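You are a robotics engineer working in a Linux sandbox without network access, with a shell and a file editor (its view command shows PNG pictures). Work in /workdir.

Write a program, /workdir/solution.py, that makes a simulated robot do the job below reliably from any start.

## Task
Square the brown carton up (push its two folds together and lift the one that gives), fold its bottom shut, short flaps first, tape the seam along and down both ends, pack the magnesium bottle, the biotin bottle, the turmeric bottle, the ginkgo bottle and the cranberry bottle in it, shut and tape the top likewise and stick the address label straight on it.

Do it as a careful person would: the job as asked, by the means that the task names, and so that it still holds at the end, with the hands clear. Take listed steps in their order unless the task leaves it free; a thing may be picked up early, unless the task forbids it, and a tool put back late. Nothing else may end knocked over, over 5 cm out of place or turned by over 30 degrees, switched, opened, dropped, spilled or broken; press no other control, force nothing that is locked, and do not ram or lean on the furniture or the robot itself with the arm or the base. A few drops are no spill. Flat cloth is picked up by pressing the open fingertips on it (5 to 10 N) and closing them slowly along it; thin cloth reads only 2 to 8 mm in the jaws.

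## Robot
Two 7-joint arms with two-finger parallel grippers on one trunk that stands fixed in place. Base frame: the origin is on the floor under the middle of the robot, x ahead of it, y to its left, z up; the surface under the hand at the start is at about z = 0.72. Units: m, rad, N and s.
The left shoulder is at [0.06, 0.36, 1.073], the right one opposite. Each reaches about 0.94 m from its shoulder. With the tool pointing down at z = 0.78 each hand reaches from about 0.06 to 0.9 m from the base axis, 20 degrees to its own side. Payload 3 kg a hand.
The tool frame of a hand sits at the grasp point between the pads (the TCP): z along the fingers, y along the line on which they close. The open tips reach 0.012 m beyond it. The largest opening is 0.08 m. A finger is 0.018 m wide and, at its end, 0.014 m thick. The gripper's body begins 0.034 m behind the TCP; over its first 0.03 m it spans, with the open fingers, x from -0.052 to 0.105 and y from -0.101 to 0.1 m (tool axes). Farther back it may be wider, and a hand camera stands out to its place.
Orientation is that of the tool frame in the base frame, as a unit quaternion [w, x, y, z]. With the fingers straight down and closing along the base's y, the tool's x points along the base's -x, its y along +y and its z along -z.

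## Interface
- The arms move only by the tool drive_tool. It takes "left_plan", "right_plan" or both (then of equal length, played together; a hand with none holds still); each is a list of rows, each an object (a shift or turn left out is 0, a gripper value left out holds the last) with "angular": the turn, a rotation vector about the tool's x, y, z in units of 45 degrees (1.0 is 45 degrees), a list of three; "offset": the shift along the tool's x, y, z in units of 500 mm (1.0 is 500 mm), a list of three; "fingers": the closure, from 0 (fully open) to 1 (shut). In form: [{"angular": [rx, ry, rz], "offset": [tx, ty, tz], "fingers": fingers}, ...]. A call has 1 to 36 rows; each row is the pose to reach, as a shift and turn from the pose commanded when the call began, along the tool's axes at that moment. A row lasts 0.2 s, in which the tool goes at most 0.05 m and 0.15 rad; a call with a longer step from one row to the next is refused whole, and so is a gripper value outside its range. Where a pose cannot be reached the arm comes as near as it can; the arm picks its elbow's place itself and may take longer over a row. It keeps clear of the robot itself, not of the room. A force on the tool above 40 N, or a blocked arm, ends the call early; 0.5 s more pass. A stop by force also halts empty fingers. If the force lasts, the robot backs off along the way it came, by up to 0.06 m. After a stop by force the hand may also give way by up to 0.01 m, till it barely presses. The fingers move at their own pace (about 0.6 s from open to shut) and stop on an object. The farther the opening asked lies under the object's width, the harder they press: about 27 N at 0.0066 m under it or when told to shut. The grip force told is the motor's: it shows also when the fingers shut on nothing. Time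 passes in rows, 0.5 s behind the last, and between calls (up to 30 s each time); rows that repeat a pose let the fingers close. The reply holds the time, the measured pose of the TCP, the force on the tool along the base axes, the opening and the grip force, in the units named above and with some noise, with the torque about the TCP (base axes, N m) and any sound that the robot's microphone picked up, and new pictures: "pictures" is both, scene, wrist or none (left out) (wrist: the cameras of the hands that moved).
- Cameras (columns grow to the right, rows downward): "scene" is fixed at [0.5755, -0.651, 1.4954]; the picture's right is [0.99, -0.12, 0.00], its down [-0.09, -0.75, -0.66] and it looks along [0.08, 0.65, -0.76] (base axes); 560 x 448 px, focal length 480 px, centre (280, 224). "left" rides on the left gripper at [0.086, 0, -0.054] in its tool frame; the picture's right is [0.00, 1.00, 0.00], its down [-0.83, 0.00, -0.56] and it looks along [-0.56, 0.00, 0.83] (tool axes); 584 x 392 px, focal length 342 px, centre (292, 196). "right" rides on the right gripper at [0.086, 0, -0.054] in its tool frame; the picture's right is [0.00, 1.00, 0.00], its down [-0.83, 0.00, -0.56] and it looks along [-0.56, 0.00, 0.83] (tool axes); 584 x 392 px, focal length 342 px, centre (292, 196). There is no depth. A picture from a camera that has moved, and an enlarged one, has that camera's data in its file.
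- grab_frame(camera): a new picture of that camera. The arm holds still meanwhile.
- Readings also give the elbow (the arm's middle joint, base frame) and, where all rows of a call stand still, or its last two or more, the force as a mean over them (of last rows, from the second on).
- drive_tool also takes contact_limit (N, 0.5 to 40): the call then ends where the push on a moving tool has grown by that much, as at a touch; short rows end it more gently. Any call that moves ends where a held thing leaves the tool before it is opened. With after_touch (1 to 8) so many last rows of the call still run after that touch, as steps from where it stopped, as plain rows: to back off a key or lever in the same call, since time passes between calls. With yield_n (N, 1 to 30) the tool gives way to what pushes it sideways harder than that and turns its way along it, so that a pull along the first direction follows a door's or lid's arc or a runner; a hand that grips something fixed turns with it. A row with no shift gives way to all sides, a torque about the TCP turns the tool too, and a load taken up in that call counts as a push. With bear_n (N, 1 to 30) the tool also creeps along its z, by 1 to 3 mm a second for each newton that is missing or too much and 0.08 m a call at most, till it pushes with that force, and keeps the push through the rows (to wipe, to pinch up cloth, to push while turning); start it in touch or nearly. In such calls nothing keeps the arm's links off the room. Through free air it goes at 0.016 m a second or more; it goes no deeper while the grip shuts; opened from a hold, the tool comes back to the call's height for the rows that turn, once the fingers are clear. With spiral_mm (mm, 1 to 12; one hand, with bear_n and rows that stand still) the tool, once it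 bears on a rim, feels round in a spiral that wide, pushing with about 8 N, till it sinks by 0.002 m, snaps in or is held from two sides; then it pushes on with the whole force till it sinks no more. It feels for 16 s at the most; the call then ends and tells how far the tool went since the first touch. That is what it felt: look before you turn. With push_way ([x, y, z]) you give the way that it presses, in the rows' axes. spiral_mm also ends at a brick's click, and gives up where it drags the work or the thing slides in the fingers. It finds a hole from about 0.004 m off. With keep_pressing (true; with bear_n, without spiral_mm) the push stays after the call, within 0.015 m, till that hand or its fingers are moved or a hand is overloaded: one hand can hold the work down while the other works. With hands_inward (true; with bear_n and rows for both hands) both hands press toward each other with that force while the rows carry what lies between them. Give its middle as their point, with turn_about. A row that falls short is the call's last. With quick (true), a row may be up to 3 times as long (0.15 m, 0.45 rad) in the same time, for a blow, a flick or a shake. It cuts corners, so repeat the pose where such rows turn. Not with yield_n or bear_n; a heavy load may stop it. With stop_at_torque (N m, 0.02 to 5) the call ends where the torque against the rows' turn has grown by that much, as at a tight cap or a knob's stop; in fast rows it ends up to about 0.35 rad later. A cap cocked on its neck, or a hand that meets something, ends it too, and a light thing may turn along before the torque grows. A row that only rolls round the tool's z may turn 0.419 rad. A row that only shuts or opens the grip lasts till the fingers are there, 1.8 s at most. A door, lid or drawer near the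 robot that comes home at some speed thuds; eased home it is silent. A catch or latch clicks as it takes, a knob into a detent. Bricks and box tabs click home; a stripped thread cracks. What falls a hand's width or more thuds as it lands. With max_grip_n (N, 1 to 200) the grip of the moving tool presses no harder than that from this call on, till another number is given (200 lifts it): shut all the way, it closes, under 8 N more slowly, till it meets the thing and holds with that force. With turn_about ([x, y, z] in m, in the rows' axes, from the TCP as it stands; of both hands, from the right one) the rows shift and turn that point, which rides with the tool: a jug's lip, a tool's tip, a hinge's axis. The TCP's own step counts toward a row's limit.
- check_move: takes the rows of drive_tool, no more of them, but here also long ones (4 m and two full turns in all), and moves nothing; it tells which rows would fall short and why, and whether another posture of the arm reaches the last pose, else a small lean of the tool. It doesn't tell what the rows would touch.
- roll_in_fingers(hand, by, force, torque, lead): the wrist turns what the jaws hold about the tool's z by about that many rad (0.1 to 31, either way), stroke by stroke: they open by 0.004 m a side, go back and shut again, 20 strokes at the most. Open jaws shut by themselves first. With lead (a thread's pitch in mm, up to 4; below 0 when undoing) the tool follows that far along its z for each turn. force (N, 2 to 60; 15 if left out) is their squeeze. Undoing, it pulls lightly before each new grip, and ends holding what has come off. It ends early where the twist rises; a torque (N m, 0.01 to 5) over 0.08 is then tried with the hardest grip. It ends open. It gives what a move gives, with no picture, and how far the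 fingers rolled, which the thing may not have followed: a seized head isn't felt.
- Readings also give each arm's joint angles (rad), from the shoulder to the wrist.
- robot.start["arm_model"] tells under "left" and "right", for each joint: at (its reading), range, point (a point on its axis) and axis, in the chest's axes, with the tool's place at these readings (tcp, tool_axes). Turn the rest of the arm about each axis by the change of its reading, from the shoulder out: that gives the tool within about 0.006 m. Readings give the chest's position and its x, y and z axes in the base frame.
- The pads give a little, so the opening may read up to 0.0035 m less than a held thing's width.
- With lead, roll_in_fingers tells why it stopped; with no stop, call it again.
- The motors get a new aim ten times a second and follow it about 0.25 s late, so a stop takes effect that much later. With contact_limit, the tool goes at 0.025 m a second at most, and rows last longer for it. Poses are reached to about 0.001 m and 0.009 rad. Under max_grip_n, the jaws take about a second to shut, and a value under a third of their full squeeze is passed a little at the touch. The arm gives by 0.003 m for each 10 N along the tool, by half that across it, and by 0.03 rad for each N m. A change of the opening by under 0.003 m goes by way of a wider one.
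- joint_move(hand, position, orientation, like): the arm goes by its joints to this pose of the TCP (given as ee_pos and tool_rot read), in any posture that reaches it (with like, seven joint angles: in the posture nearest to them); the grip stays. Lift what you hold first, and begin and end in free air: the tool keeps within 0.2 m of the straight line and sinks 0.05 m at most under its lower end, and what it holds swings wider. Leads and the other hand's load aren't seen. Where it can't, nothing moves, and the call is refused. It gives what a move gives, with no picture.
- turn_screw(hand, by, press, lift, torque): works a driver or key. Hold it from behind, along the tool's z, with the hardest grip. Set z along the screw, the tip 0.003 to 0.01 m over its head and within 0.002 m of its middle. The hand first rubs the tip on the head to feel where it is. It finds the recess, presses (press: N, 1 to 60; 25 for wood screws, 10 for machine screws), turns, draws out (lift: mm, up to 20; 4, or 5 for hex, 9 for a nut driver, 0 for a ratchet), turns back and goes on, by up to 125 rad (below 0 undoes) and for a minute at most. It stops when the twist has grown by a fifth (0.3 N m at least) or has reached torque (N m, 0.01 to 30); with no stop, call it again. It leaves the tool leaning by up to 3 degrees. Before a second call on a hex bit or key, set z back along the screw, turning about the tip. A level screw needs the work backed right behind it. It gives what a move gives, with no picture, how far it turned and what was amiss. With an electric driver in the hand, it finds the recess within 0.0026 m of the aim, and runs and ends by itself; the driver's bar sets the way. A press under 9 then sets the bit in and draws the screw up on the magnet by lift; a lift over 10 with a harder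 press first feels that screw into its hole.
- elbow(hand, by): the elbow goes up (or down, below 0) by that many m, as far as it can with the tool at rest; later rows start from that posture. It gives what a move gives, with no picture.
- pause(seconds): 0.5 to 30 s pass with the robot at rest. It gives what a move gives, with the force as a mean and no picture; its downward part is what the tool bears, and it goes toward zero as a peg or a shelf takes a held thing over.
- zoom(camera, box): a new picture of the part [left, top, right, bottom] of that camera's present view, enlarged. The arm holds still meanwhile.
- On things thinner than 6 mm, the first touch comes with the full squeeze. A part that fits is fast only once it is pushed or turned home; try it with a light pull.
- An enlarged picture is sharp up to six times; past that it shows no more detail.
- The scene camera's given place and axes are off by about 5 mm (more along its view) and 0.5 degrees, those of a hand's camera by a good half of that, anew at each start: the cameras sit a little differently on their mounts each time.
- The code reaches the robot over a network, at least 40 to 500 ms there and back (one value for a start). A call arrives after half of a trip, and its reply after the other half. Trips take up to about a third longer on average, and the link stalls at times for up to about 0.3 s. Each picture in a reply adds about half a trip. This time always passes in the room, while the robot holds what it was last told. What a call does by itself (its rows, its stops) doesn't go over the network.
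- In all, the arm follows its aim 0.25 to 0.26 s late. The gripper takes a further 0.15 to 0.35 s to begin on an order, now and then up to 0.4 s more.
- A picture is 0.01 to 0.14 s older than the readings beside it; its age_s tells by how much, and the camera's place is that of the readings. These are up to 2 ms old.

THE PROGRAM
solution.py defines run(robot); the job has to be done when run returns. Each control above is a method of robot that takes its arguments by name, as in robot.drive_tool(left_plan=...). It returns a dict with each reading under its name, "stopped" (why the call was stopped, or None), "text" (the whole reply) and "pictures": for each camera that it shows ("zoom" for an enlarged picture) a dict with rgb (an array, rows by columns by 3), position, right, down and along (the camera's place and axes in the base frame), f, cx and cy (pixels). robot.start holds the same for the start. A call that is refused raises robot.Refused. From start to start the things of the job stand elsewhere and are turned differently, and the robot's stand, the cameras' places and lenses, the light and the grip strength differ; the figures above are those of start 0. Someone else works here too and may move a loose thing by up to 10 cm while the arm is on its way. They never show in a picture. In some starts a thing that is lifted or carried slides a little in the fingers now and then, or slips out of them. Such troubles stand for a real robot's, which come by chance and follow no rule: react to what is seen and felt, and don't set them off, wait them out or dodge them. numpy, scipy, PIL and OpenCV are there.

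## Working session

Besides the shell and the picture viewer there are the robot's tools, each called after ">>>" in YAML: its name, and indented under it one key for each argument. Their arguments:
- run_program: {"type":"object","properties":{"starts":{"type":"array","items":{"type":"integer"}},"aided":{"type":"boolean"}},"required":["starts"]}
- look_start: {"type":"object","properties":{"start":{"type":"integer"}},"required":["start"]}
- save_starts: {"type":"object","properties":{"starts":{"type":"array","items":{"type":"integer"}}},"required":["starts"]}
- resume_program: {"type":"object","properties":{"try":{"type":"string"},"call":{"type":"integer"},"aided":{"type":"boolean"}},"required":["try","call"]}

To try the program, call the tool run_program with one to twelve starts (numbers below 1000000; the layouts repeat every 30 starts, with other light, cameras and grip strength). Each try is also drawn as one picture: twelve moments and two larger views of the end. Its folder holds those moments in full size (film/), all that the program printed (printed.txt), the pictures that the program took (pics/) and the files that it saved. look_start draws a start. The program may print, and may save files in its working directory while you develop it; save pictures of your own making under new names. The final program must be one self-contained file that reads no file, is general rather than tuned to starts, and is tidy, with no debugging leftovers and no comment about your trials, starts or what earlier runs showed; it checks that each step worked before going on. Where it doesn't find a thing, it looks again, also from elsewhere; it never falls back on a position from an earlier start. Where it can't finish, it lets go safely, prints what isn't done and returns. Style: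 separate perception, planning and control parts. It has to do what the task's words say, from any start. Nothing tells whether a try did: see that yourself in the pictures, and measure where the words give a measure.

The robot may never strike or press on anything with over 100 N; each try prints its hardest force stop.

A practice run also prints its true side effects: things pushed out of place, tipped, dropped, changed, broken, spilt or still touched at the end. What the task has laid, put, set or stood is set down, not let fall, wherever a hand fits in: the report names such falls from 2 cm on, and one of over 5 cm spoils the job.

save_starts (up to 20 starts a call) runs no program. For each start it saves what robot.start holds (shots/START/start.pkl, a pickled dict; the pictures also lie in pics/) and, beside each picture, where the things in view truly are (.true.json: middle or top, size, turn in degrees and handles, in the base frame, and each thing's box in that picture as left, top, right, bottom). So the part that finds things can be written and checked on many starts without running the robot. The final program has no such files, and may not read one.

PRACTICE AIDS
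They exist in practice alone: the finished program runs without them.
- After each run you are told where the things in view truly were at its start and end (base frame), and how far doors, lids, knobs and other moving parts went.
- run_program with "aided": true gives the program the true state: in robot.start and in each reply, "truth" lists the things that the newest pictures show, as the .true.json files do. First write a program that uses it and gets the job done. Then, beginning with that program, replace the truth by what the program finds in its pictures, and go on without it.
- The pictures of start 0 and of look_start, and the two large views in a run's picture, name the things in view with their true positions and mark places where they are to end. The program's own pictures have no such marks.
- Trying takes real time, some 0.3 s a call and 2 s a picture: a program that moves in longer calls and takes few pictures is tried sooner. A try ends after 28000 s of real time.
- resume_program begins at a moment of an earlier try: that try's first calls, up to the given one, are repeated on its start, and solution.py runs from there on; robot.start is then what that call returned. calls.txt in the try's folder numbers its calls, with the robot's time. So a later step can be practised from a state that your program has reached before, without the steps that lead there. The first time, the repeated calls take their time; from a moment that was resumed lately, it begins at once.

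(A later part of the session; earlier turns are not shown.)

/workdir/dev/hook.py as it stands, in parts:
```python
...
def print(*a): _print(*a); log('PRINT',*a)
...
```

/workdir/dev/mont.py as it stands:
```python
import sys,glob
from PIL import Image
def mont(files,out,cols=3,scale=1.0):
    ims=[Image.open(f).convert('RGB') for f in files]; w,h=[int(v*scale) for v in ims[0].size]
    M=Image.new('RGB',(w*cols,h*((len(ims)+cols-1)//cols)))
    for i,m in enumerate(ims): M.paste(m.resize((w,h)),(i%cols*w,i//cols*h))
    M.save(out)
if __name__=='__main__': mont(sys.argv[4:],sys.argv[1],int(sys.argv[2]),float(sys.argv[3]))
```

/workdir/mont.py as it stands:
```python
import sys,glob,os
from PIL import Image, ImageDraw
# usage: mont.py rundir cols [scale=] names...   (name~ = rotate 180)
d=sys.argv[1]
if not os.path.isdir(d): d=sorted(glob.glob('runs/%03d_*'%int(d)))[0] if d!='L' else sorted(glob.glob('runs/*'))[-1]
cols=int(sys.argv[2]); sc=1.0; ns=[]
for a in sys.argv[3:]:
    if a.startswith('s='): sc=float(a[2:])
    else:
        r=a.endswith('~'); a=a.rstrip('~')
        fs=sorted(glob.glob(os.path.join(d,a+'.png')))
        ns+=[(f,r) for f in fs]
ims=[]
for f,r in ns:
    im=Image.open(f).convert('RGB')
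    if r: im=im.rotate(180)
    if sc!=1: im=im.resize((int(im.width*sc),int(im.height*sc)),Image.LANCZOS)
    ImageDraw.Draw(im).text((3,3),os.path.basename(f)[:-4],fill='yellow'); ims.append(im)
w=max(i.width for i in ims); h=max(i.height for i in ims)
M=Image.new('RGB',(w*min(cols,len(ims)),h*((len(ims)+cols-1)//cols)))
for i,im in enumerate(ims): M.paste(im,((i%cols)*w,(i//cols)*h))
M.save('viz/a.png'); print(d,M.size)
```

View /tmp/a.png

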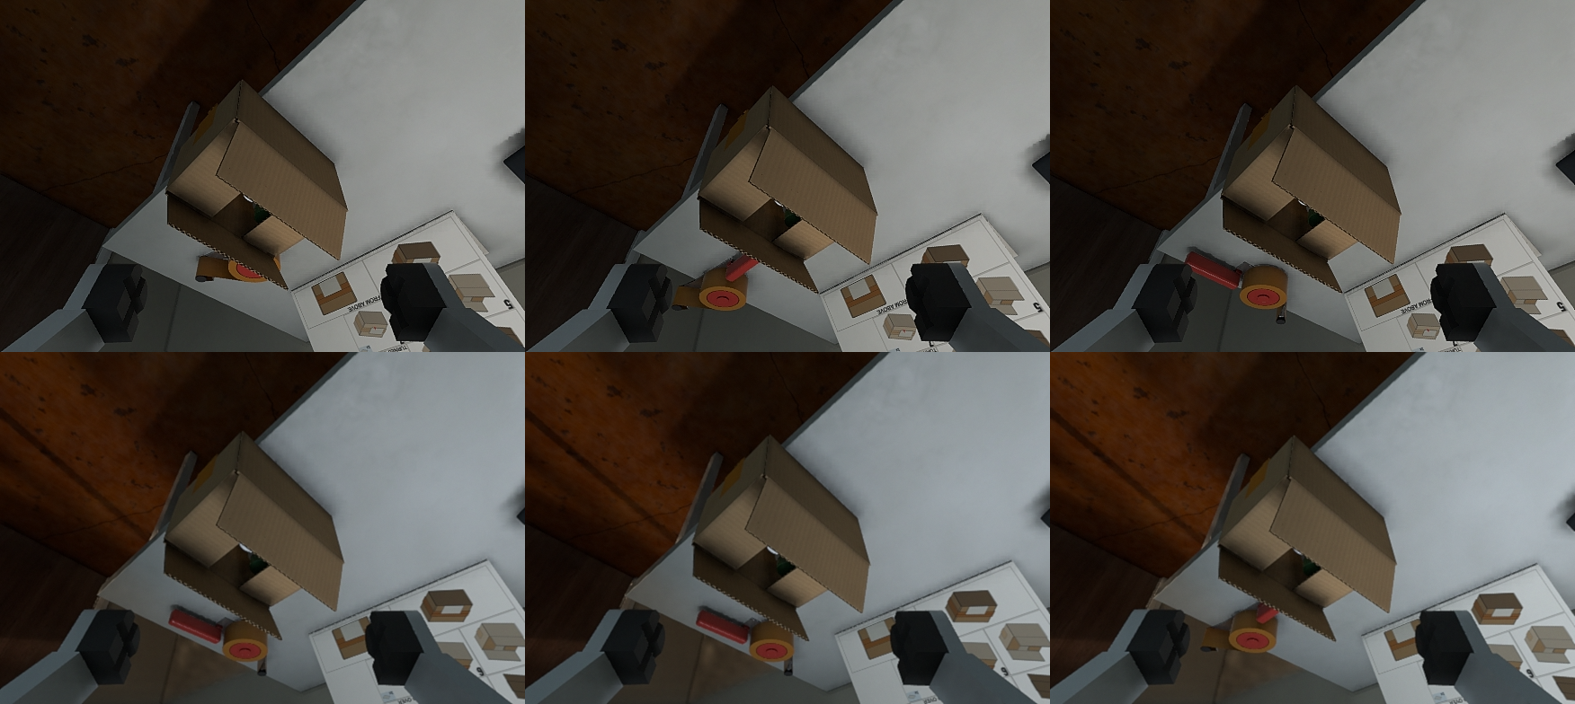

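>>> run_program:
  starts: [190,191,192,193,210,213,215,217,220,222]

```text
start 190: the program ran to its end; ended at 1119 s after 607 calls; force stops 0; side effects: none; picture: runs/092_start190/film.png
truly, at the start (base frame, m): brown carton middle [0.687, -0.041, 0.722], turned -99.0 degrees; magnesium bottle middle [0.629, 0.133, 0.764], turned -58.0 degrees; brown carton inside top [0.638, -0.033, 0.798], turned -99.0 degrees; biotin bottle middle [0.627, 0.226, 0.758], turned -136.0 degrees; turmeric bottle middle [0.719, 0.121, 0.763], turned -67.0 degrees; ginkgo bottle middle [0.74, 0.246, 0.761], turned -69.0 degrees; cranberry bottle middle [0.824, 0.101, 0.762], turned -102.0 degrees; address label middle [0.926, 0.249, 0.795], turned -65.0 degrees; display hook middle [0.721, 0.363, 0.755], turned -90.0 degrees; display hook middle [0.721, 0.415, 0.755], turned -90.0 degrees; stand post middle [0.815, 0.375, 0.809], turned -90.0 degrees; display hook middle [0.721, 0.467, 0.755], turned -90.0 degrees; stand post middle [0.815, 0.455, 0.809], turned -90.0 degrees; parts holder middle [0.755, 0.415, 0.742], turned -90.0 degrees; brown carton back bottom flap middle [0.57, -0.174, 0.731], turned to 0.0 degrees (shut 90.0, open 0.0); brown carton front bottom flap middle [0.594, -0.026, 0.722], turned to 0.0 degrees (shut 90.0, open 0.0)
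truly, at the end (base frame, m): brown carton middle [0.629, -0.048, 0.777], turned 0.0 degrees; address label middle [0.626, -0.153, 0.835], turned -90.0 degrees; brown carton left top flap middle [0.563, -0.123, 0.829], turned to 89.9 degrees (shut 90.0, open 0.0); brown carton front top flap middle [0.629, -0.086, 0.833], turned to 90.2 degrees (shut 90.0, open 0.0); brown carton back top flap middle [0.634, -0.163, 0.833], turned to 90.2 degrees (shut 90.0, open 0.0); brown carton left wall middle [0.525, -0.124, 0.777], turned to 87.6 degrees (shut 90.0, open 0.0); brown carton back wall middle [0.634, -0.201, 0.777], turned to 92.4 degrees (shut 90.0, open 0.0); brown carton right top flap middle [0.7, -0.127, 0.829], turned to 89.9 degrees (shut 90.0, open 0.0); brown carton right wall middle [0.738, -0.126, 0.777], turned to 87.6 degrees (shut 90.0, open 0.0)
truly, parts that move: brown carton back bottom flap turns from 90 (shut) to 0 (open) degrees: 0 at the start, -1.4 to 90.3 on the way, 90 at the end; brown carton front bottom flap turns from 90 (shut) to 0 (open) degrees: 0 at the start, -1.5 to 90.3 on the way, 90 at the end; brown carton left bottom flap turns from 90 (shut) to 0 (open) degrees: 0 at the start, 0 to 91.1 on the way, 89.7 at the end; brown carton back wall turns from 90 (shut) to 0 (open) degrees: 178 at the start, 45 to 178 on the way, 92.4 at the end; brown carton left wall turns from 90 (shut) to 0 (open) degrees: 2 at the start, 2 to 87.9 on the way, 87.6 at the end; brown carton back top flap turns from 90 (shut) to 0 (open) degrees: 0 at the start, -158.8 to 90.7 on the way, 90.2 at the end; brown carton left top flap turns from 90 (shut) to 0 (open) degrees: 0 at the start, 0 to 101.1 on the way, 89.9 at the end; brown carton front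 top flap turns from 90 (shut) to 0 (open) degrees: 0 at the start, -160.5 to 90.3 on the way, 90.2 at the end
Trying again: the fingers did not catch the magnesium bottle
The carton is packed, taped and labelled.

start 191: the program ran to its end; ended at 735 s after 416 calls; force stops 8, the hardest at 49 N; side effects: none; picture: runs/092_start191/film.png
truly, at the start (base frame, m): brown carton middle [0.677, -0.1, 0.722], turned -81.0 degrees; magnesium bottle middle [0.615, 0.064, 0.764], turned -65.0 degrees; brown carton inside top [0.628, -0.108, 0.798], turned -81.0 degrees; biotin bottle middle [0.646, 0.216, 0.758], turned -135.0 degrees; turmeric bottle middle [0.698, 0.089, 0.763], turned -48.0 degrees; ginkgo bottle middle [0.733, 0.191, 0.761], turned -85.0 degrees; cranberry bottle middle [0.857, 0.082, 0.762], turned -120.0 degrees; address label middle [0.923, 0.215, 0.795], turned -97.0 degrees; brown carton back wall middle [0.701, -0.248, 0.731], turned to 178.0 degrees (shut 90.0, open 0.0); brown carton back bottom flap middle [0.608, -0.263, 0.731], turned to 0.0 degrees (shut 90.0, open 0.0); brown carton right wall middle [0.706, -0.278, 0.724], turned to 2.0 degrees (shut 90.0, open 0.0); brown carton right bottom flap middle [0.617, -0.292, 0.724], turned to -0.0 degrees (shut 90.0, open 0.0); brown carton front bottom flap middle [0.584, -0.115, 0.722], turned to 0.0 degrees (shut 90.0, open 0.0); brown carton left wall middle [0.672, -0.07, 0.728], turned to 2.0 degrees (shut 90.0, open 0.0); brown carton back top flap middle [0.793, -0.233, 0.731], turned to 0.0 degrees (shut 90.0, open 0.0); brown carton left bottom flap middle [0.583, -0.085, 0.728], turned to 0.0 degrees (shut 90.0, open 0.0)
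truly, at the end (base frame, m): brown carton middle [0.631, -0.067, 0.777], turned -1.0 degrees; magnesium bottle middle [0.665, -0.027, 0.764], turned -66.0 degrees; brown carton inside top [0.63, -0.144, 0.728], turned -1.0 degrees; biotin bottle middle [0.646, 0.216, 0.758], turned -135.0 degrees; turmeric bottle middle [0.698, 0.089, 0.763], turned -48.0 degrees; ginkgo bottle middle [0.733, 0.191, 0.761], turned -85.0 degrees; cranberry bottle middle [0.776, 0.112, 0.762], turned -120.0 degrees; address label middle [0.923, 0.215, 0.795], turned -97.0 degrees; brown carton left top flap middle [0.526, -0.143, 0.867], turned to 0.0 degrees (shut 90.0, open 0.0); brown carton front top flap middle [0.631, -0.032, 0.848], turned to -66.5 degrees (shut 90.0, open 0.0); brown carton back top flap middle [0.635, -0.258, 0.841], turned to -77.8 degrees (shut 90.0, open 0.0); brown carton left wall middle [0.526, -0.143, 0.778], turned to 87.5 degrees (shut 90.0, open 0.0); brown carton back wall middle [0.636, -0.221, 0.778], turned to 92.5 degrees (shut 90.0, open 0.0); brown carton right top flap middle [0.74, -0.145, 0.867], turned to -0.0 degrees (shut 90.0, open 0.0); brown carton left bottom flap middle [0.564, -0.142, 0.726], turned to 89.7 degrees (shut 90.0, open 0.0); brown carton back bottom flap middle [0.636, -0.183, 0.722], turned to 89.9 degrees (shut 90.0, open 0.0)
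truly, parts that move: brown carton back wall turns from 90 (shut) to 0 (open) degrees: 178 at the start, 45 to 178 on the way, 92.5 at the end; brown carton back bottom flap turns from 90 (shut) to 0 (open) degrees: 0 at the start, -1.5 to 90.3 on the way, 89.9 at the end; brown carton right wall turns from 90 (shut) to 0 (open) degrees: 2 at the start, 2 to 135 on the way, 87.5 at the end; brown carton right bottom flap turns from 90 (shut) to 0 (open) degrees: -0 at the start, -0 to 92.3 on the way, 89.7 at the end; brown carton front bottom flap turns from 90 (shut) to 0 (open) degrees: 0 at the start, -1.5 to 90.3 on the way, 89.9 at the end; brown carton left wall turns from 90 (shut) to 0 (open) degrees: 2 at the start, 2 to 87.6 on the way, 87.5 at the end; brown carton back top flap turns from 90 (shut) to 0 (open) degrees: 0 at the start, -136.3 to 2.1 on the way, -77.8 at the end; brown carton left bottom flap turns from 90 (shut) to 0 (open) degrees: 0 at the start, 0 to 91 on the way, 89.7 at the end
Trying again: stopped in row 31 (left hand): the force on the tool passed its limit at 48 N (the readings are from after the stop); the commanded pose is now the measured one
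Trying again: stopped in row 20 (left hand): the force on the tool passed its limit at 49 N (the readings are from after the stop); the commanded pose is now the measured one
Trying again: stopped in row 19 (left hand): the force on the tool passed its limit at 45 N (the readings are from after the stop); the commanded pose is now the measured one
Trying again: stopped in row 19 (left hand): the force on the tool passed its limit at 44 N (the readings are from after the stop); the commanded pose is now the measured one
Trying again: stopped in row 19 (left hand): the force on the tool passed its limit at 45 N (the readings are from after the stop); the commanded pose is now the measured one
Trying again: stopped in row 20 (left hand): the force on the tool passed its limit at 44 N (the readings are from after the stop); the commanded pose is now the measured one
Trying again: stopped in row 20 (left hand): the force on the tool passed its limit at 45 N (the readings are from after the stop); the commanded pose is now the measured one
Trying again: stopped in row 20 (left hand): the force on the tool passed its limit at 43 N (the readings are from after the stop); the commanded pose is now the measured one
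Giving up: the step 'spread flaps' does not succeed
Not done: packing the magnesium bottle; packing the biotin bottle; packing the turmeric bottle; packing the ginkgo bottle; packing the cranberry bottle; shutting and taping the top; sticking the label on

start 192: the program ran to its end; ended at 941 s after 551 calls; force stops 0; side effects: none; picture: runs/092_start192/film.png
truly, at the start (base frame, m): brown carton middle [0.698, -0.077, 0.722], turned -80.0 degrees; magnesium bottle middle [0.602, 0.113, 0.764], turned -71.0 degrees; brown carton inside top [0.649, -0.086, 0.798], turned -80.0 degrees; biotin bottle middle [0.634, 0.194, 0.758], turned -108.0 degrees; turmeric bottle middle [0.697, 0.091, 0.763], turned -67.0 degrees; ginkgo bottle middle [0.734, 0.205, 0.761], turned -122.0 degrees; cranberry bottle middle [0.856, 0.098, 0.762], turned -89.0 degrees; address label middle [0.932, 0.233, 0.795], turned -90.0 degrees; brown carton back bottom flap middle [0.632, -0.241, 0.731], turned to 0.0 degrees (shut 90.0, open 0.0); brown carton back wall middle [0.724, -0.225, 0.731], turned to 178.0 degrees (shut 90.0, open 0.0); brown carton front bottom flap middle [0.606, -0.093, 0.722], turned to 0.0 degrees (shut 90.0, open 0.0); brown carton left bottom flap middle [0.604, -0.063, 0.728], turned to 0.0 degrees (shut 90.0, open 0.0); brown carton back top flap middle [0.817, -0.208, 0.731], turned to 0.0 degrees (shut 90.0, open 0.0); brown carton left wall middle [0.693, -0.047, 0.728], turned to 2.0 degrees (shut 90.0, open 0.0); red tape gun middle [0.751, -0.399, 0.749], turned 9.0 degrees; display hook middle [0.721, 0.363, 0.755], turned -90.0 degrees
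truly, at the end (base frame, m): brown carton middle [0.624, -0.042, 0.777], turned 0.0 degrees; address label middle [0.621, -0.148, 0.835], turned -89.0 degrees; brown carton left top flap middle [0.559, -0.117, 0.829], turned to 89.9 degrees (shut 90.0, open 0.0); brown carton front top flap middle [0.625, -0.08, 0.833], turned to 90.2 degrees (shut 90.0, open 0.0); brown carton back top flap middle [0.631, -0.157, 0.833], turned to 90.2 degrees (shut 90.0, open 0.0); brown carton left wall middle [0.521, -0.119, 0.777], turned to 87.5 degrees (shut 90.0, open 0.0); brown carton back wall middle [0.632, -0.195, 0.777], turned to 92.5 degrees (shut 90.0, open 0.0); brown carton right top flap middle [0.697, -0.119, 0.829], turned to 89.9 degrees (shut 90.0, open 0.0); brown carton right wall middle [0.735, -0.118, 0.777], turned to 87.5 degrees (shut 90.0, open 0.0)
truly, parts that move: brown carton back bottom flap turns from 90 (shut) to 0 (open) degrees: 0 at the start, -1.4 to 90.3 on the way, 90 at the end; brown carton back wall turns from 90 (shut) to 0 (open) degrees: 178 at the start, 45 to 178 on the way, 92.5 at the end; brown carton front bottom flap turns from 90 (shut) to 0 (open) degrees: 0 at the start, -1.5 to 90.3 on the way, 90 at the end; brown carton left bottom flap turns from 90 (shut) to 0 (open) degrees: 0 at the start, 0 to 91.1 on the way, 89.7 at the end; brown carton back top flap turns from 90 (shut) to 0 (open) degrees: 0 at the start, -159.1 to 90.6 on the way, 90.2 at the end; brown carton left wall turns from 90 (shut) to 0 (open) degrees: 2 at the start, 2 to 87.6 on the way, 87.5 at the end; brown carton left top flap turns from 90 (shut) to 0 (open) degrees: 0 at the start, 0 to 101.1 on the way, 89.9 at the end; brown carton front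 top flap turns from 90 (shut) to 0 (open) degrees: 0 at the start, -159.9 to 90.3 on the way, 90.2 at the end
The carton is packed, taped and labelled.

start 193: the program ran to its end; ended at 1070 s after 576 calls; force stops 0; side effects: none; picture: runs/092_start193/film.png
truly, at the start (base frame, m): brown carton middle [0.735, -0.06, 0.722], turned -90.0 degrees; magnesium bottle middle [0.625, 0.125, 0.764], turned -80.0 degrees; brown carton inside top [0.685, -0.06, 0.798], turned -90.0 degrees; biotin bottle middle [0.655, 0.21, 0.758], turned -105.0 degrees; turmeric bottle middle [0.715, 0.125, 0.763], turned -65.0 degrees; ginkgo bottle middle [0.755, 0.21, 0.761], turned -90.0 degrees; cranberry bottle middle [0.805, 0.125, 0.762], turned -98.0 degrees; address label middle [0.93, 0.165, 0.795], turned -90.0 degrees; display hook middle [0.721, 0.363, 0.755], turned -90.0 degrees; display hook middle [0.721, 0.415, 0.755], turned -90.0 degrees; stand post middle [0.815, 0.375, 0.809], turned -90.0 degrees; display hook middle [0.721, 0.467, 0.755], turned -90.0 degrees; stand post middle [0.815, 0.455, 0.809], turned -90.0 degrees; parts holder middle [0.755, 0.415, 0.742], turned -90.0 degrees; brown carton back bottom flap middle [0.641, -0.21, 0.731], turned to 0.0 degrees (shut 90.0, open 0.0); brown carton right bottom flap middle [0.645, -0.24, 0.724], turned to -0.0 degrees (shut 90.0, open 0.0)
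truly, at the end (base frame, m): brown carton middle [0.623, -0.045, 0.777], turned 0.0 degrees; address label middle [0.624, -0.147, 0.835], turned -89.0 degrees; brown carton left top flap middle [0.557, -0.121, 0.829], turned to 89.9 degrees (shut 90.0, open 0.0); brown carton front top flap middle [0.623, -0.083, 0.833], turned to 90.2 degrees (shut 90.0, open 0.0); brown carton back top flap middle [0.629, -0.16, 0.833], turned to 90.2 degrees (shut 90.0, open 0.0); brown carton left wall middle [0.519, -0.122, 0.777], turned to 87.8 degrees (shut 90.0, open 0.0); brown carton back wall middle [0.63, -0.198, 0.777], turned to 92.2 degrees (shut 90.0, open 0.0); brown carton right top flap middle [0.695, -0.122, 0.829], turned to 89.9 degrees (shut 90.0, open 0.0); brown carton right wall middle [0.733, -0.121, 0.777], turned to 87.8 degrees (shut 90.0, open 0.0)
truly, parts that move: brown carton back bottom flap turns from 90 (shut) to 0 (open) degrees: 0 at the start, -1.5 to 90.3 on the way, 90 at the end; brown carton right bottom flap turns from 90 (shut) to 0 (open) degrees: -0 at the start, -0 to 91.9 on the way, 89.7 at the end; brown carton left bottom flap turns from 90 (shut) to 0 (open) degrees: 0 at the start, 0 to 91.3 on the way, 89.7 at the end; brown carton front bottom flap turns from 90 (shut) to 0 (open) degrees: 0 at the start, -1.5 to 90.3 on the way, 90 at the end; brown carton back wall turns from 90 (shut) to 0 (open) degrees: 178 at the start, 45 to 178 on the way, 92.2 at the end; brown carton right wall turns from 90 (shut) to 0 (open) degrees: 2 at the start, 2 to 135 on the way, 87.8 at the end; brown carton left wall turns from 90 (shut) to 0 (open) degrees: 2 at the start, 2 to 87.8 on the way, 87.8 at the end; brown carton left top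 flap turns from 90 (shut) to 0 (open) degrees: 0 at the start, 0 to 101.1 on the way, 89.9 at the end
Trying again: the fingers did not catch the ginkgo bottle
The carton is packed, taped and labelled.

start 210: the program ran to its end; ended at 976 s after 572 calls; force stops 0; side effects: order ginkgo on the floor; picture: runs/092_start210/film.png
truly, at the start (base frame, m): brown carton middle [0.662, -0.082, 0.722], turned -72.0 degrees; magnesium bottle middle [0.618, 0.085, 0.764], turned -71.0 degrees; brown carton inside top [0.615, -0.097, 0.798], turned -72.0 degrees; biotin bottle middle [0.648, 0.242, 0.758], turned -137.0 degrees; turmeric bottle middle [0.72, 0.125, 0.763], turned -72.0 degrees; ginkgo bottle middle [0.73, 0.2, 0.761], turned -108.0 degrees; cranberry bottle middle [0.831, 0.089, 0.762], turned -123.0 degrees; address label middle [0.89, 0.228, 0.795], turned -87.0 degrees; brown carton back bottom flap middle [0.619, -0.253, 0.731], turned to 0.0 degrees (shut 90.0, open 0.0); brown carton right bottom flap middle [0.632, -0.281, 0.724], turned to -0.0 degrees (shut 90.0, open 0.0); brown carton back wall middle [0.709, -0.224, 0.731], turned to 178.0 degrees (shut 90.0, open 0.0); brown carton front bottom flap middle [0.573, -0.111, 0.722], turned to 0.0 degrees (shut 90.0, open 0.0); brown carton left bottom flap middle [0.567, -0.081, 0.728], turned to 0.0 degrees (shut 90.0, open 0.0); brown carton right wall middle [0.718, -0.253, 0.724], turned to 2.0 degrees (shut 90.0, open 0.0); brown carton left wall middle [0.653, -0.053, 0.728], turned to 2.0 degrees (shut 90.0, open 0.0); brown carton back top flap middle [0.798, -0.195, 0.731], turned to 0.0 degrees (shut 90.0, open 0.0)
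truly, at the end (base frame, m): brown carton middle [0.353, -0.082, 0.064], turned 164.0 degrees; brown carton inside top [0.332, -0.158, 0.11], turned 164.0 degrees; address label middle [0.89, 0.228, 0.795], turned -87.0 degrees
truly, parts that move: brown carton back bottom flap turns from 90 (shut) to 0 (open) degrees: 0 at the start, -1.5 to 90.3 on the way, 90 at the end; brown carton right bottom flap turns from 90 (shut) to 0 (open) degrees: -0 at the start, -0 to 92.4 on the way, 89.7 at the end; brown carton back wall turns from 90 (shut) to 0 (open) degrees: 178 at the start, 45 to 178 on the way, 92.4 at the end; brown carton front bottom flap turns from 90 (shut) to 0 (open) degrees: 0 at the start, -1.9 to 90.3 on the way, 90 at the end; brown carton left bottom flap turns from 90 (shut) to 0 (open) degrees: 0 at the start, 0 to 91.3 on the way, 89.7 at the end; brown carton right wall turns from 90 (shut) to 0 (open) degrees: 2 at the start, 2 to 135 on the way, 87.6 at the end; brown carton left wall turns from 90 (shut) to 0 (open) degrees: 2 at the start, 2 to 87.9 on the way, 87.6 at the end; brown carton back top flap turns from 90 (shut) to 0 (open) degrees: 0 at the start, -164.1 to 90.7 on the way, 90.3 at the end
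Trying again: the roller has lost the carton
Trying again: the carton cannot be made out
Trying again: the carton cannot be made out
Trying again: the carton cannot be made out
Trying again: the carton cannot be made out
Trying again: the carton cannot be made out
Trying again: the carton cannot be made out
Trying again: the carton cannot be made out
Trying again: the carton cannot be made out
Trying again: the carton cannot be made out
Trying again: the carton cannot be made out
Trying again: the carton cannot be made out
Trying again: the carton cannot be made out
Giving up: the carton cannot be made out
Not done: shutting and taping the top; sticking the label on

start 213: the program ran to its end; ended at 1059 s after 538 calls; force stops 0; side effects: none; picture: runs/092_start213/film.png
truly, at the start (base frame, m): brown carton middle [0.701, -0.097, 0.722], turned -100.0 degrees; magnesium bottle middle [0.617, 0.143, 0.764], turned -88.0 degrees; brown carton inside top [0.652, -0.088, 0.798], turned -100.0 degrees; biotin bottle middle [0.625, 0.22, 0.758], turned -115.0 degrees; turmeric bottle middle [0.733, 0.113, 0.763], turned -68.0 degrees; ginkgo bottle middle [0.73, 0.216, 0.761], turned -88.0 degrees; cranberry bottle middle [0.838, 0.04, 0.762], turned -92.0 degrees; address label middle [0.936, 0.243, 0.795], turned -58.0 degrees; brown carton back bottom flap middle [0.584, -0.229, 0.731], turned to 0.0 degrees (shut 90.0, open 0.0); brown carton front bottom flap middle [0.609, -0.081, 0.722], turned to 0.0 degrees (shut 90.0, open 0.0); brown carton left bottom flap middle [0.618, -0.052, 0.728], turned to 0.0 degrees (shut 90.0, open 0.0); brown carton back wall middle [0.677, -0.244, 0.731], turned to 178.0 degrees (shut 90.0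, open 0.0); brown carton left wall middle [0.706, -0.067, 0.728], turned to 2.0 degrees (shut 90.0, open 0.0); brown carton back top flap middle [0.769, -0.26, 0.731], turned to 0.0 degrees (shut 90.0, open 0.0); brown carton front top flap middle [0.794, -0.112, 0.722], turned to 0.0 degrees (shut 90.0, open 0.0); brown carton left top flap middle [0.795, -0.082, 0.728], turned to 0.0 degrees (shut 90.0, open 0.0)
truly, at the end (base frame, m): brown carton middle [0.625, -0.043, 0.777], turned -1.0 degrees; address label middle [0.619, -0.148, 0.835], turned -91.0 degrees; brown carton left top flap middle [0.557, -0.117, 0.829], turned to 89.9 degrees (shut 90.0, open 0.0); brown carton back top flap middle [0.628, -0.159, 0.833], turned to 90.2 degrees (shut 90.0, open 0.0); brown carton front top flap middle [0.624, -0.082, 0.833], turned to 90.2 degrees (shut 90.0, open 0.0); brown carton left wall middle [0.519, -0.118, 0.777], turned to 87.7 degrees (shut 90.0, open 0.0); brown carton back wall middle [0.627, -0.197, 0.777], turned to 92.3 degrees (shut 90.0, open 0.0); brown carton right top flap middle [0.694, -0.123, 0.829], turned to 89.9 degrees (shut 90.0, open 0.0); brown carton right wall middle [0.733, -0.123, 0.777], turned to 87.7 degrees (shut 90.0, open 0.0)
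truly, parts that move: brown carton back bottom flap turns from 90 (shut) to 0 (open) degrees: 0 at the start, -1.5 to 90.3 on the way, 90 at the end; brown carton front bottom flap turns from 90 (shut) to 0 (open) degrees: 0 at the start, -1.5 to 90.3 on the way, 90 at the end; brown carton left bottom flap turns from 90 (shut) to 0 (open) degrees: 0 at the start, 0 to 91.1 on the way, 89.7 at the end; brown carton back wall turns from 90 (shut) to 0 (open) degrees: 178 at the start, 45 to 178 on the way, 92.3 at the end; brown carton left wall turns from 90 (shut) to 0 (open) degrees: 2 at the start, 2 to 87.8 on the way, 87.7 at the end; brown carton back top flap turns from 90 (shut) to 0 (open) degrees: 0 at the start, -159.8 to 90.7 on the way, 90.2 at the end; brown carton front top flap turns from 90 (shut) to 0 (open) degrees: 0 at the start, -159.8 to 90.3 on the way, 90.2 at the end; brown carton left top flap turns from 90 (shut) to 0 (open) degrees: 0 at the start, 0 to 101.1 on the way, 89.9 at the end
The carton is packed, taped and labelled.

start 215: the program ran to its end; ended at 736 s after 431 calls; force stops 0; side effects: none; picture: runs/092_start215/film.png
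truly, at the start (base frame, m): brown carton middle [0.708, -0.083, 0.722], turned -91.0 degrees; magnesium bottle middle [0.616, 0.142, 0.764], turned -96.0 degrees; brown carton inside top [0.659, -0.082, 0.798], turned -91.0 degrees; biotin bottle middle [0.671, 0.218, 0.758], turned -86.0 degrees; turmeric bottle middle [0.696, 0.104, 0.763], turned -62.0 degrees; ginkgo bottle middle [0.756, 0.234, 0.761], turned -69.0 degrees; cranberry bottle middle [0.793, 0.077, 0.762], turned -64.0 degrees; address label middle [0.912, 0.233, 0.795], turned -97.0 degrees; brown carton back bottom flap middle [0.612, -0.232, 0.731], turned to 0.0 degrees (shut 90.0, open 0.0); brown carton back wall middle [0.706, -0.233, 0.731], turned to 178.0 degrees (shut 90.0, open 0.0); brown carton front bottom flap middle [0.614, -0.082, 0.722], turned to 0.0 degrees (shut 90.0, open 0.0); brown carton left bottom flap middle [0.619, -0.052, 0.728], turned to 0.0 degrees (shut 90.0, open 0.0); display hook middle [0.721, 0.363, 0.755], turned -90.0 degrees; brown carton left wall middle [0.709, -0.053, 0.728], turned to 2.0 degrees (shut 90.0, open 0.0); display hook middle [0.721, 0.415, 0.755], turned -90.0 degrees; stand post middle [0.815, 0.375, 0.809], turned -90.0 degrees
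truly, at the end (base frame, m): brown carton middle [0.62, -0.034, 0.777], turned -1.0 degrees; magnesium bottle middle [0.618, -0.109, 0.767], turned -98.0 degrees; ginkgo bottle middle [0.667, -0.145, 0.768], turned -66.0 degrees; cranberry bottle middle [0.668, -0.085, 0.769], turned -58.0 degrees; address label middle [0.912, 0.233, 0.795], turned -97.0 degrees; brown carton front top flap middle [0.619, -0.049, 0.868], turned to 22.7 degrees (shut 90.0, open 0.0); brown carton left top flap middle [0.552, -0.109, 0.831], turned to 87.9 degrees (shut 90.0, open 0.0); brown carton right top flap middle [0.69, -0.114, 0.831], turned to 87.8 degrees (shut 90.0, open 0.0); brown carton back top flap middle [0.623, -0.174, 0.868], turned to 22.2 degrees (shut 90.0, open 0.0); brown carton left wall middle [0.514, -0.109, 0.777], turned to 87.6 degrees (shut 90.0, open 0.0); brown carton front bottom flap middle [0.619, -0.073, 0.722], turned to 90.0 degrees (shut 90.0, open 0.0); brown carton back wall middle [0.623, -0.188, 0.777], turned to 92.4 degrees (shut 90.0, open 0.0); brown carton right bottom flap middle [0.69, -0.114, 0.725], turned to 89.7 degrees (shut 90.0, open 0.0); brown carton back bottom flap middle [0.623, -0.15, 0.722], turned to 90.0 degrees (shut 90.0, open 0.0)
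truly, parts that move: brown carton back bottom flap turns from 90 (shut) to 0 (open) degrees: 0 at the start, -1.2 to 90.3 on the way, 90 at the end; brown carton back wall turns from 90 (shut) to 0 (open) degrees: 178 at the start, 45 to 178 on the way, 92.4 at the end; brown carton front bottom flap turns from 90 (shut) to 0 (open) degrees: 0 at the start, -1.3 to 90.3 on the way, 90 at the end; brown carton left bottom flap turns from 90 (shut) to 0 (open) degrees: 0 at the start, 0 to 91.9 on the way, 89.7 at the end; brown carton left wall turns from 90 (shut) to 0 (open) degrees: 2 at the start, 2 to 87.8 on the way, 87.6 at the end; brown carton left top flap turns from 90 (shut) to 0 (open) degrees: 0 at the start, 0 to 101.1 on the way, 87.9 at the end; brown carton back top flap turns from 90 (shut) to 0 (open) degrees: 0 at the start, -165.4 to 90.7 on the way, 22.2 at the end; brown carton right wall turns from 90 (shut) to 0 (open) degrees: 2 at the start, 2 to 135 on the way, 87.6 at the end
Trying again: stopped in row 28 (right hand): the held thing left the tool; the commanded pose is now the measured one
Giving up: the tape gun is nowhere to be seen
Not done: shutting and taping the top; sticking the label on

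start 217: the program ran to its end; ended at 356 s after 209 calls; force stops 0; side effects: none; picture: runs/092_start217/film.png
truly, at the start (base frame, m): brown carton middle [0.744, -0.03, 0.722], turned -93.0 degrees; magnesium bottle middle [0.607, 0.13, 0.764], turned -75.0 degrees; brown carton inside top [0.694, -0.027, 0.798], turned -93.0 degrees; biotin bottle middle [0.685, 0.232, 0.758], turned -102.0 degrees; turmeric bottle middle [0.7, 0.128, 0.763], turned -59.0 degrees; ginkgo bottle middle [0.766, 0.242, 0.761], turned -114.0 degrees; cranberry bottle middle [0.824, 0.147, 0.762], turned -115.0 degrees; address label middle [0.935, 0.201, 0.795], turned -80.0 degrees; brown carton back bottom flap middle [0.643, -0.175, 0.731], turned to 0.0 degrees (shut 90.0, open 0.0); brown carton right bottom flap middle [0.645, -0.205, 0.724], turned to -0.0 degrees (shut 90.0, open 0.0); brown carton back wall middle [0.737, -0.179, 0.731], turned to 178.0 degrees (shut 90.0, open 0.0); brown carton right wall middle [0.735, -0.21, 0.724], turned to 2.0 degrees (shut 90.0, open 0.0); brown carton back top flap middle [0.83, -0.184, 0.731], turned to 0.0 degrees (shut 90.0, open 0.0); brown carton right top flap middle [0.825, -0.214, 0.724], turned to -0.0 degrees (shut 90.0, open 0.0); brown carton front bottom flap middle [0.65, -0.025, 0.722], turned to 0.0 degrees (shut 90.0, open 0.0); brown carton left bottom flap middle [0.655, 0.005, 0.728], turned to 0.0 degrees (shut 90.0, open 0.0)
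truly, at the end (base frame, m): brown carton middle [0.643, -0.046, 0.851], turned -180.0 degrees; magnesium bottle middle [0.607, 0.13, 0.764], turned -75.0 degrees; brown carton inside top [0.643, -0.123, 0.901], turned -180.0 degrees; biotin bottle middle [0.685, 0.232, 0.758], turned -102.0 degrees; turmeric bottle middle [0.7, 0.128, 0.763], turned -59.0 degrees; ginkgo bottle middle [0.766, 0.242, 0.761], turned -114.0 degrees; cranberry bottle middle [0.824, 0.147, 0.762], turned -115.0 degrees; address label middle [0.935, 0.201, 0.795], turned -80.0 degrees; brown carton front bottom flap middle [0.643, -0.077, 0.93], turned to 52.5 degrees (shut 90.0, open 0.0); brown carton right bottom flap middle [0.572, -0.125, 0.904], turned to 88.5 degrees (shut 90.0, open 0.0); brown carton left bottom flap middle [0.71, -0.122, 0.904], turned to 88.5 degrees (shut 90.0, open 0.0); brown carton back bottom flap middle [0.639, -0.17, 0.93], turned to 52.4 degrees (shut 90.0, open 0.0); brown carton right wall middle [0.534, -0.124, 0.851], turned to 88.1 degrees (shut 90.0, open 0.0); brown carton front top flap middle [0.643, -0.047, 0.758], turned to 1.4 degrees (shut 90.0, open 0.0); brown carton back wall middle [0.639, -0.2, 0.851], turned to 91.9 degrees (shut 90.0, open 0.0); brown carton right top flap middle [0.534, -0.124, 0.762], turned to -0.0 degrees (shut 90.0, open 0.0)
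truly, parts that move: brown carton back bottom flap turns from 90 (shut) to 0 (open) degrees: 0 at the start, -1.4 to 90.3 on the way, 52.4 at the end; brown carton right bottom flap turns from 90 (shut) to 0 (open) degrees: -0 at the start, -0 to 92.1 on the way, 88.5 at the end; brown carton back wall turns from 90 (shut) to 0 (open) degrees: 178 at the start, 45 to 178 on the way, 91.9 at the end; brown carton right wall turns from 90 (shut) to 0 (open) degrees: 2 at the start, 2 to 135 on the way, 88.1 at the end; brown carton back top flap turns from 90 (shut) to 0 (open) degrees: 0 at the start, -0.8 to 2.1 on the way, 0.4 at the end; brown carton right top flap turns from 90 (shut) to 0 (open) degrees: -0 at the start, -0 to -0 on the way, -0 at the end; brown carton front bottom flap turns from 90 (shut) to 0 (open) degrees: 0 at the start, -1.5 to 90.3 on the way, 52.5 at the end; brown carton left bottom flap turns from 90 (shut) to 0 (open) degrees: 0 at the start, 0 to 91.7 on the way, 88.5 at the end
Trying again: stopped in row 29 (right hand): the held thing left the tool; the commanded pose is now the measured one
Trying again: the right hand does not reach its goal
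While backing off: the right hand does not reach its goal
Giving up: the tape gun is nowhere to be seen
Not done: shutting and taping the bottom; packing the magnesium bottle; packing the biotin bottle; packing the turmeric bottle; packing the ginkgo bottle; packing the cranberry bottle; shutting and taping the top; sticking the label on

start 220: the program ran to its end; ended at 893 s after 520 calls; force stops 0; side effects: none; picture: runs/092_start220/film.png
truly, at the start (base frame, m): brown carton middle [0.687, -0.041, 0.722], turned -99.0 degrees; magnesium bottle middle [0.629, 0.133, 0.764], turned -58.0 degrees; brown carton inside top [0.638, -0.033, 0.798], turned -99.0 degrees; biotin bottle middle [0.627, 0.226, 0.758], turned -136.0 degrees; turmeric bottle middle [0.719, 0.121, 0.763], turned -67.0 degrees; ginkgo bottle middle [0.74, 0.246, 0.761], turned -69.0 degrees; cranberry bottle middle [0.824, 0.101, 0.762], turned -102.0 degrees; address label middle [0.926, 0.249, 0.795], turned -65.0 degrees; brown carton back wall middle [0.663, -0.189, 0.731], turned to 178.0 degrees (shut 90.0, open 0.0); brown carton back bottom flap middle [0.57, -0.174, 0.731], turned to 0.0 degrees (shut 90.0, open 0.0); brown carton right wall middle [0.658, -0.219, 0.724], turned to 2.0 degrees (shut 90.0, open 0.0); brown carton right bottom flap middle [0.569, -0.204, 0.724], turned to -0.0 degrees (shut 90.0, open 0.0); brown carton back top flap middle [0.756, -0.204, 0.731], turned to 0.0 degrees (shut 90.0, open 0.0); brown carton right top flap middle [0.747, -0.233, 0.724], turned to -0.0 degrees (shut 90.0, open 0.0); display hook middle [0.721, 0.363, 0.755], turned -90.0 degrees; brown carton front bottom flap middle [0.594, -0.026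, 0.722], turned to 0.0 degrees (shut 90.0, open 0.0)
truly, at the end (base frame, m): brown carton middle [0.63, -0.046, 0.777], turned -1.0 degrees; address label middle [0.626, -0.151, 0.835], turned -91.0 degrees; brown carton left top flap middle [0.563, -0.121, 0.829], turned to 89.9 degrees (shut 90.0, open 0.0); brown carton front top flap middle [0.63, -0.085, 0.833], turned to 90.2 degrees (shut 90.0, open 0.0); brown carton back top flap middle [0.634, -0.162, 0.833], turned to 90.2 degrees (shut 90.0, open 0.0); brown carton left wall middle [0.525, -0.122, 0.777], turned to 87.7 degrees (shut 90.0, open 0.0); brown carton back wall middle [0.634, -0.2, 0.777], turned to 92.3 degrees (shut 90.0, open 0.0); brown carton right top flap middle [0.701, -0.126, 0.829], turned to 89.9 degrees (shut 90.0, open 0.0); brown carton right wall middle [0.739, -0.125, 0.777], turned to 87.7 degrees (shut 90.0, open 0.0)
truly, parts that move: brown carton back wall turns from 90 (shut) to 0 (open) degrees: 178 at the start, 45 to 178 on the way, 92.3 at the end; brown carton back bottom flap turns from 90 (shut) to 0 (open) degrees: 0 at the start, -1.4 to 90.3 on the way, 90 at the end; brown carton right wall turns from 90 (shut) to 0 (open) degrees: 2 at the start, 2 to 135 on the way, 87.7 at the end; brown carton right bottom flap turns from 90 (shut) to 0 (open) degrees: -0 at the start, -0 to 92.1 on the way, 89.7 at the end; brown carton back top flap turns from 90 (shut) to 0 (open) degrees: 0 at the start, -160.3 to 90.7 on the way, 90.2 at the end; brown carton right top flap turns from 90 (shut) to 0 (open) degrees: -0 at the start, -0 to 102.6 on the way, 89.9 at the end; brown carton front bottom flap turns from 90 (shut) to 0 (open) degrees: 0 at the start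, -1.5 to 90.3 on the way, 90 at the end; brown carton left bottom flap turns from 90 (shut) to 0 (open) degrees: 0 at the start, 0 to 91.3 on the way, 89.7 at the end
The carton is packed, taped and labelled.

start 222: the program ran to its end; ended at 1095 s after 609 calls; force stops 0; side effects: none; picture: runs/092_start222/film.png
truly, at the start (base frame, m): brown carton middle [0.698, -0.077, 0.722], turned -80.0 degrees; magnesium bottle middle [0.602, 0.113, 0.764], turned -71.0 degrees; brown carton inside top [0.649, -0.086, 0.798], turned -80.0 degrees; biotin bottle middle [0.634, 0.194, 0.758], turned -108.0 degrees; turmeric bottle middle [0.697, 0.091, 0.763], turned -67.0 degrees; ginkgo bottle middle [0.734, 0.205, 0.761], turned -122.0 degrees; cranberry bottle middle [0.856, 0.098, 0.762], turned -89.0 degrees; address label middle [0.932, 0.233, 0.795], turned -90.0 degrees; brown carton back bottom flap middle [0.632, -0.241, 0.731], turned to 0.0 degrees (shut 90.0, open 0.0); brown carton back wall middle [0.724, -0.225, 0.731], turned to 178.0 degrees (shut 90.0, open 0.0); brown carton right bottom flap middle [0.641, -0.27, 0.724], turned to -0.0 degrees (shut 90.0, open 0.0); brown carton right wall middle [0.73, -0.254, 0.724], turned to 2.0 degrees (shut 90.0, open 0.0); brown carton front bottom flap middle [0.606, -0.093, 0.722], turned to 0.0 degrees (shut 90.0, open 0.0); brown carton left bottom flap middle [0.604, -0.063, 0.728], turned to 0.0 degrees (shut 90.0, open 0.0); brown carton back top flap middle [0.817, -0.208, 0.731], turned to 0.0 degrees (shut 90.0, open 0.0); brown carton left wall middle [0.693, -0.047, 0.728], turned to 2.0 degrees (shut 90.0, open 0.0)
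truly, at the end (base frame, m): brown carton middle [0.616, -0.042, 0.777], turned 1.0 degrees; address label middle [0.619, -0.146, 0.835], turned -89.0 degrees; brown carton left top flap middle [0.552, -0.119, 0.829], turned to 89.9 degrees (shut 90.0, open 0.0); brown carton back top flap middle [0.625, -0.157, 0.833], turned to 90.2 degrees (shut 90.0, open 0.0); brown carton front top flap middle [0.617, -0.08, 0.833], turned to 90.2 degrees (shut 90.0, open 0.0); brown carton left wall middle [0.514, -0.121, 0.777], turned to 87.6 degrees (shut 90.0, open 0.0); brown carton back wall middle [0.626, -0.195, 0.777], turned to 92.4 degrees (shut 90.0, open 0.0); brown carton right top flap middle [0.69, -0.119, 0.829], turned to 89.9 degrees (shut 90.0, open 0.0); brown carton right wall middle [0.728, -0.117, 0.777], turned to 87.6 degrees (shut 90.0, open 0.0)
truly, parts that move: brown carton back bottom flap turns from 90 (shut) to 0 (open) degrees: 0 at the start, -1.5 to 90.3 on the way, 90 at the end; brown carton back wall turns from 90 (shut) to 0 (open) degrees: 178 at the start, 45 to 178 on the way, 92.4 at the end; brown carton right bottom flap turns from 90 (shut) to 0 (open) degrees: -0 at the start, -0 to 92.2 on the way, 89.7 at the end; brown carton right wall turns from 90 (shut) to 0 (open) degrees: 2 at the start, 2 to 135 on the way, 87.6 at the end; brown carton front bottom flap turns from 90 (shut) to 0 (open) degrees: 0 at the start, -1.5 to 90.3 on the way, 90 at the end; brown carton left bottom flap turns from 90 (shut) to 0 (open) degrees: 0 at the start, 0 to 91.1 on the way, 89.7 at the end; brown carton back top flap turns from 90 (shut) to 0 (open) degrees: 0 at the start, -161.5 to 90.6 on the way, 90.2 at the end; brown carton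 left wall turns from 90 (shut) to 0 (open) degrees: 2 at the start, 2 to 87.6 on the way, 87.6 at the end
Trying again: stopped in row 3 (right hand): the held thing left the tool; the commanded pose is now the measured one
The carton is packed, taped and labelled.
```

```bash
cd /workdir; python3 - <<'E'
import sys,glob
sys.path.insert(0,'dev')
from mont import mont
fs=[]
for s in (191,210,215,217):
    F=sorted(glob.glob('runs/092_start%d/film/*.png'%s)); print(s,[f.split('/')[-1] for f in F[-4:]]); fs+=F[-3:]
mont(fs,'/tmp/a.png',3,.95)
E
for s in 191 210 215 217; do echo $s; ls runs/092_start$s/pics | grep png | sort -n | tail -62 | sed 's/_right.png/r/;s/_left.png/l/' | tr '\n' ' '; echo; done
```

```text
191 ['08_420s.png', '09_528s.png', '10_687s.png', '11_735s.png']
210 ['08_575s.png', '09_712s.png', '10_837s.png', '11_976s.png']
215 ['08_400s.png', '09_553s.png', '10_648s.png', '11_736s.png']
217 ['08_210s.png', '09_253s.png', '10_311s.png', '11_356s.png']
191
000l 000r 000_scene.png 002l 003r 006l 007r 009l 015l 016r 021l 037l 038r 042r 052r 063l 064r 078l 079r 112l 113r 134r 143l 144r 161l 162r 178l 179r 194l 195r 211l 212r 220r 223r 232r 235r 303l 304r 311l 312r 329l 330r 345l 346r 358l 359r 371l 372r 384l 385r 396l 397r 409l 410r 427l 428r 440l 441r 452l 453r 465l 466r 
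210
380l 385r 391l 397r 405l 410r 417l 422r 430l 431r 459r 463r 471r 474r 531l 532r 535l 536r 539l 540r 543l 544r 547l 548r 552l 553r 556l 557r 560l 561r 564l 565r 568l 569r 572l 573r 577l 578r 581l 582r 585l 586r 589l 590r 593l 594r 597l 598r 602l 603r 606l 607r 610l 611r 614l 615r 618l 619r 622l 623r 626l 627r 
215
006r 009l 014l 015r 019r 028r 040l 041r 055l 056r 089l 090r 111r 121l 122r 139l 140r 156l 157r 172l 173r 190l 191r 199r 203r 211r 215r 287l 288r 295l 296r 313l 314r 329l 330r 340l 341r 345l 350r 358l 364r 370l 375r 384l 389r 396l 401r 409l 410r 438r 441r 450r 462l 463r 466r 468r 471r 473r 475r 477r 479r 481r 
217
000l 000r 000_scene.png 002l 003r 006l 007r 009l 014l 015r 030l 031r 066l 067r 090r 100l 101r 118l 119r 136l 137r 152l 153r 170l 171r 179r 182r 190r 204l 205r 209r 211r 213r 215r 217r 226l 227r 230r 232r 234r 236r 239r 241r 243r 245r 
```

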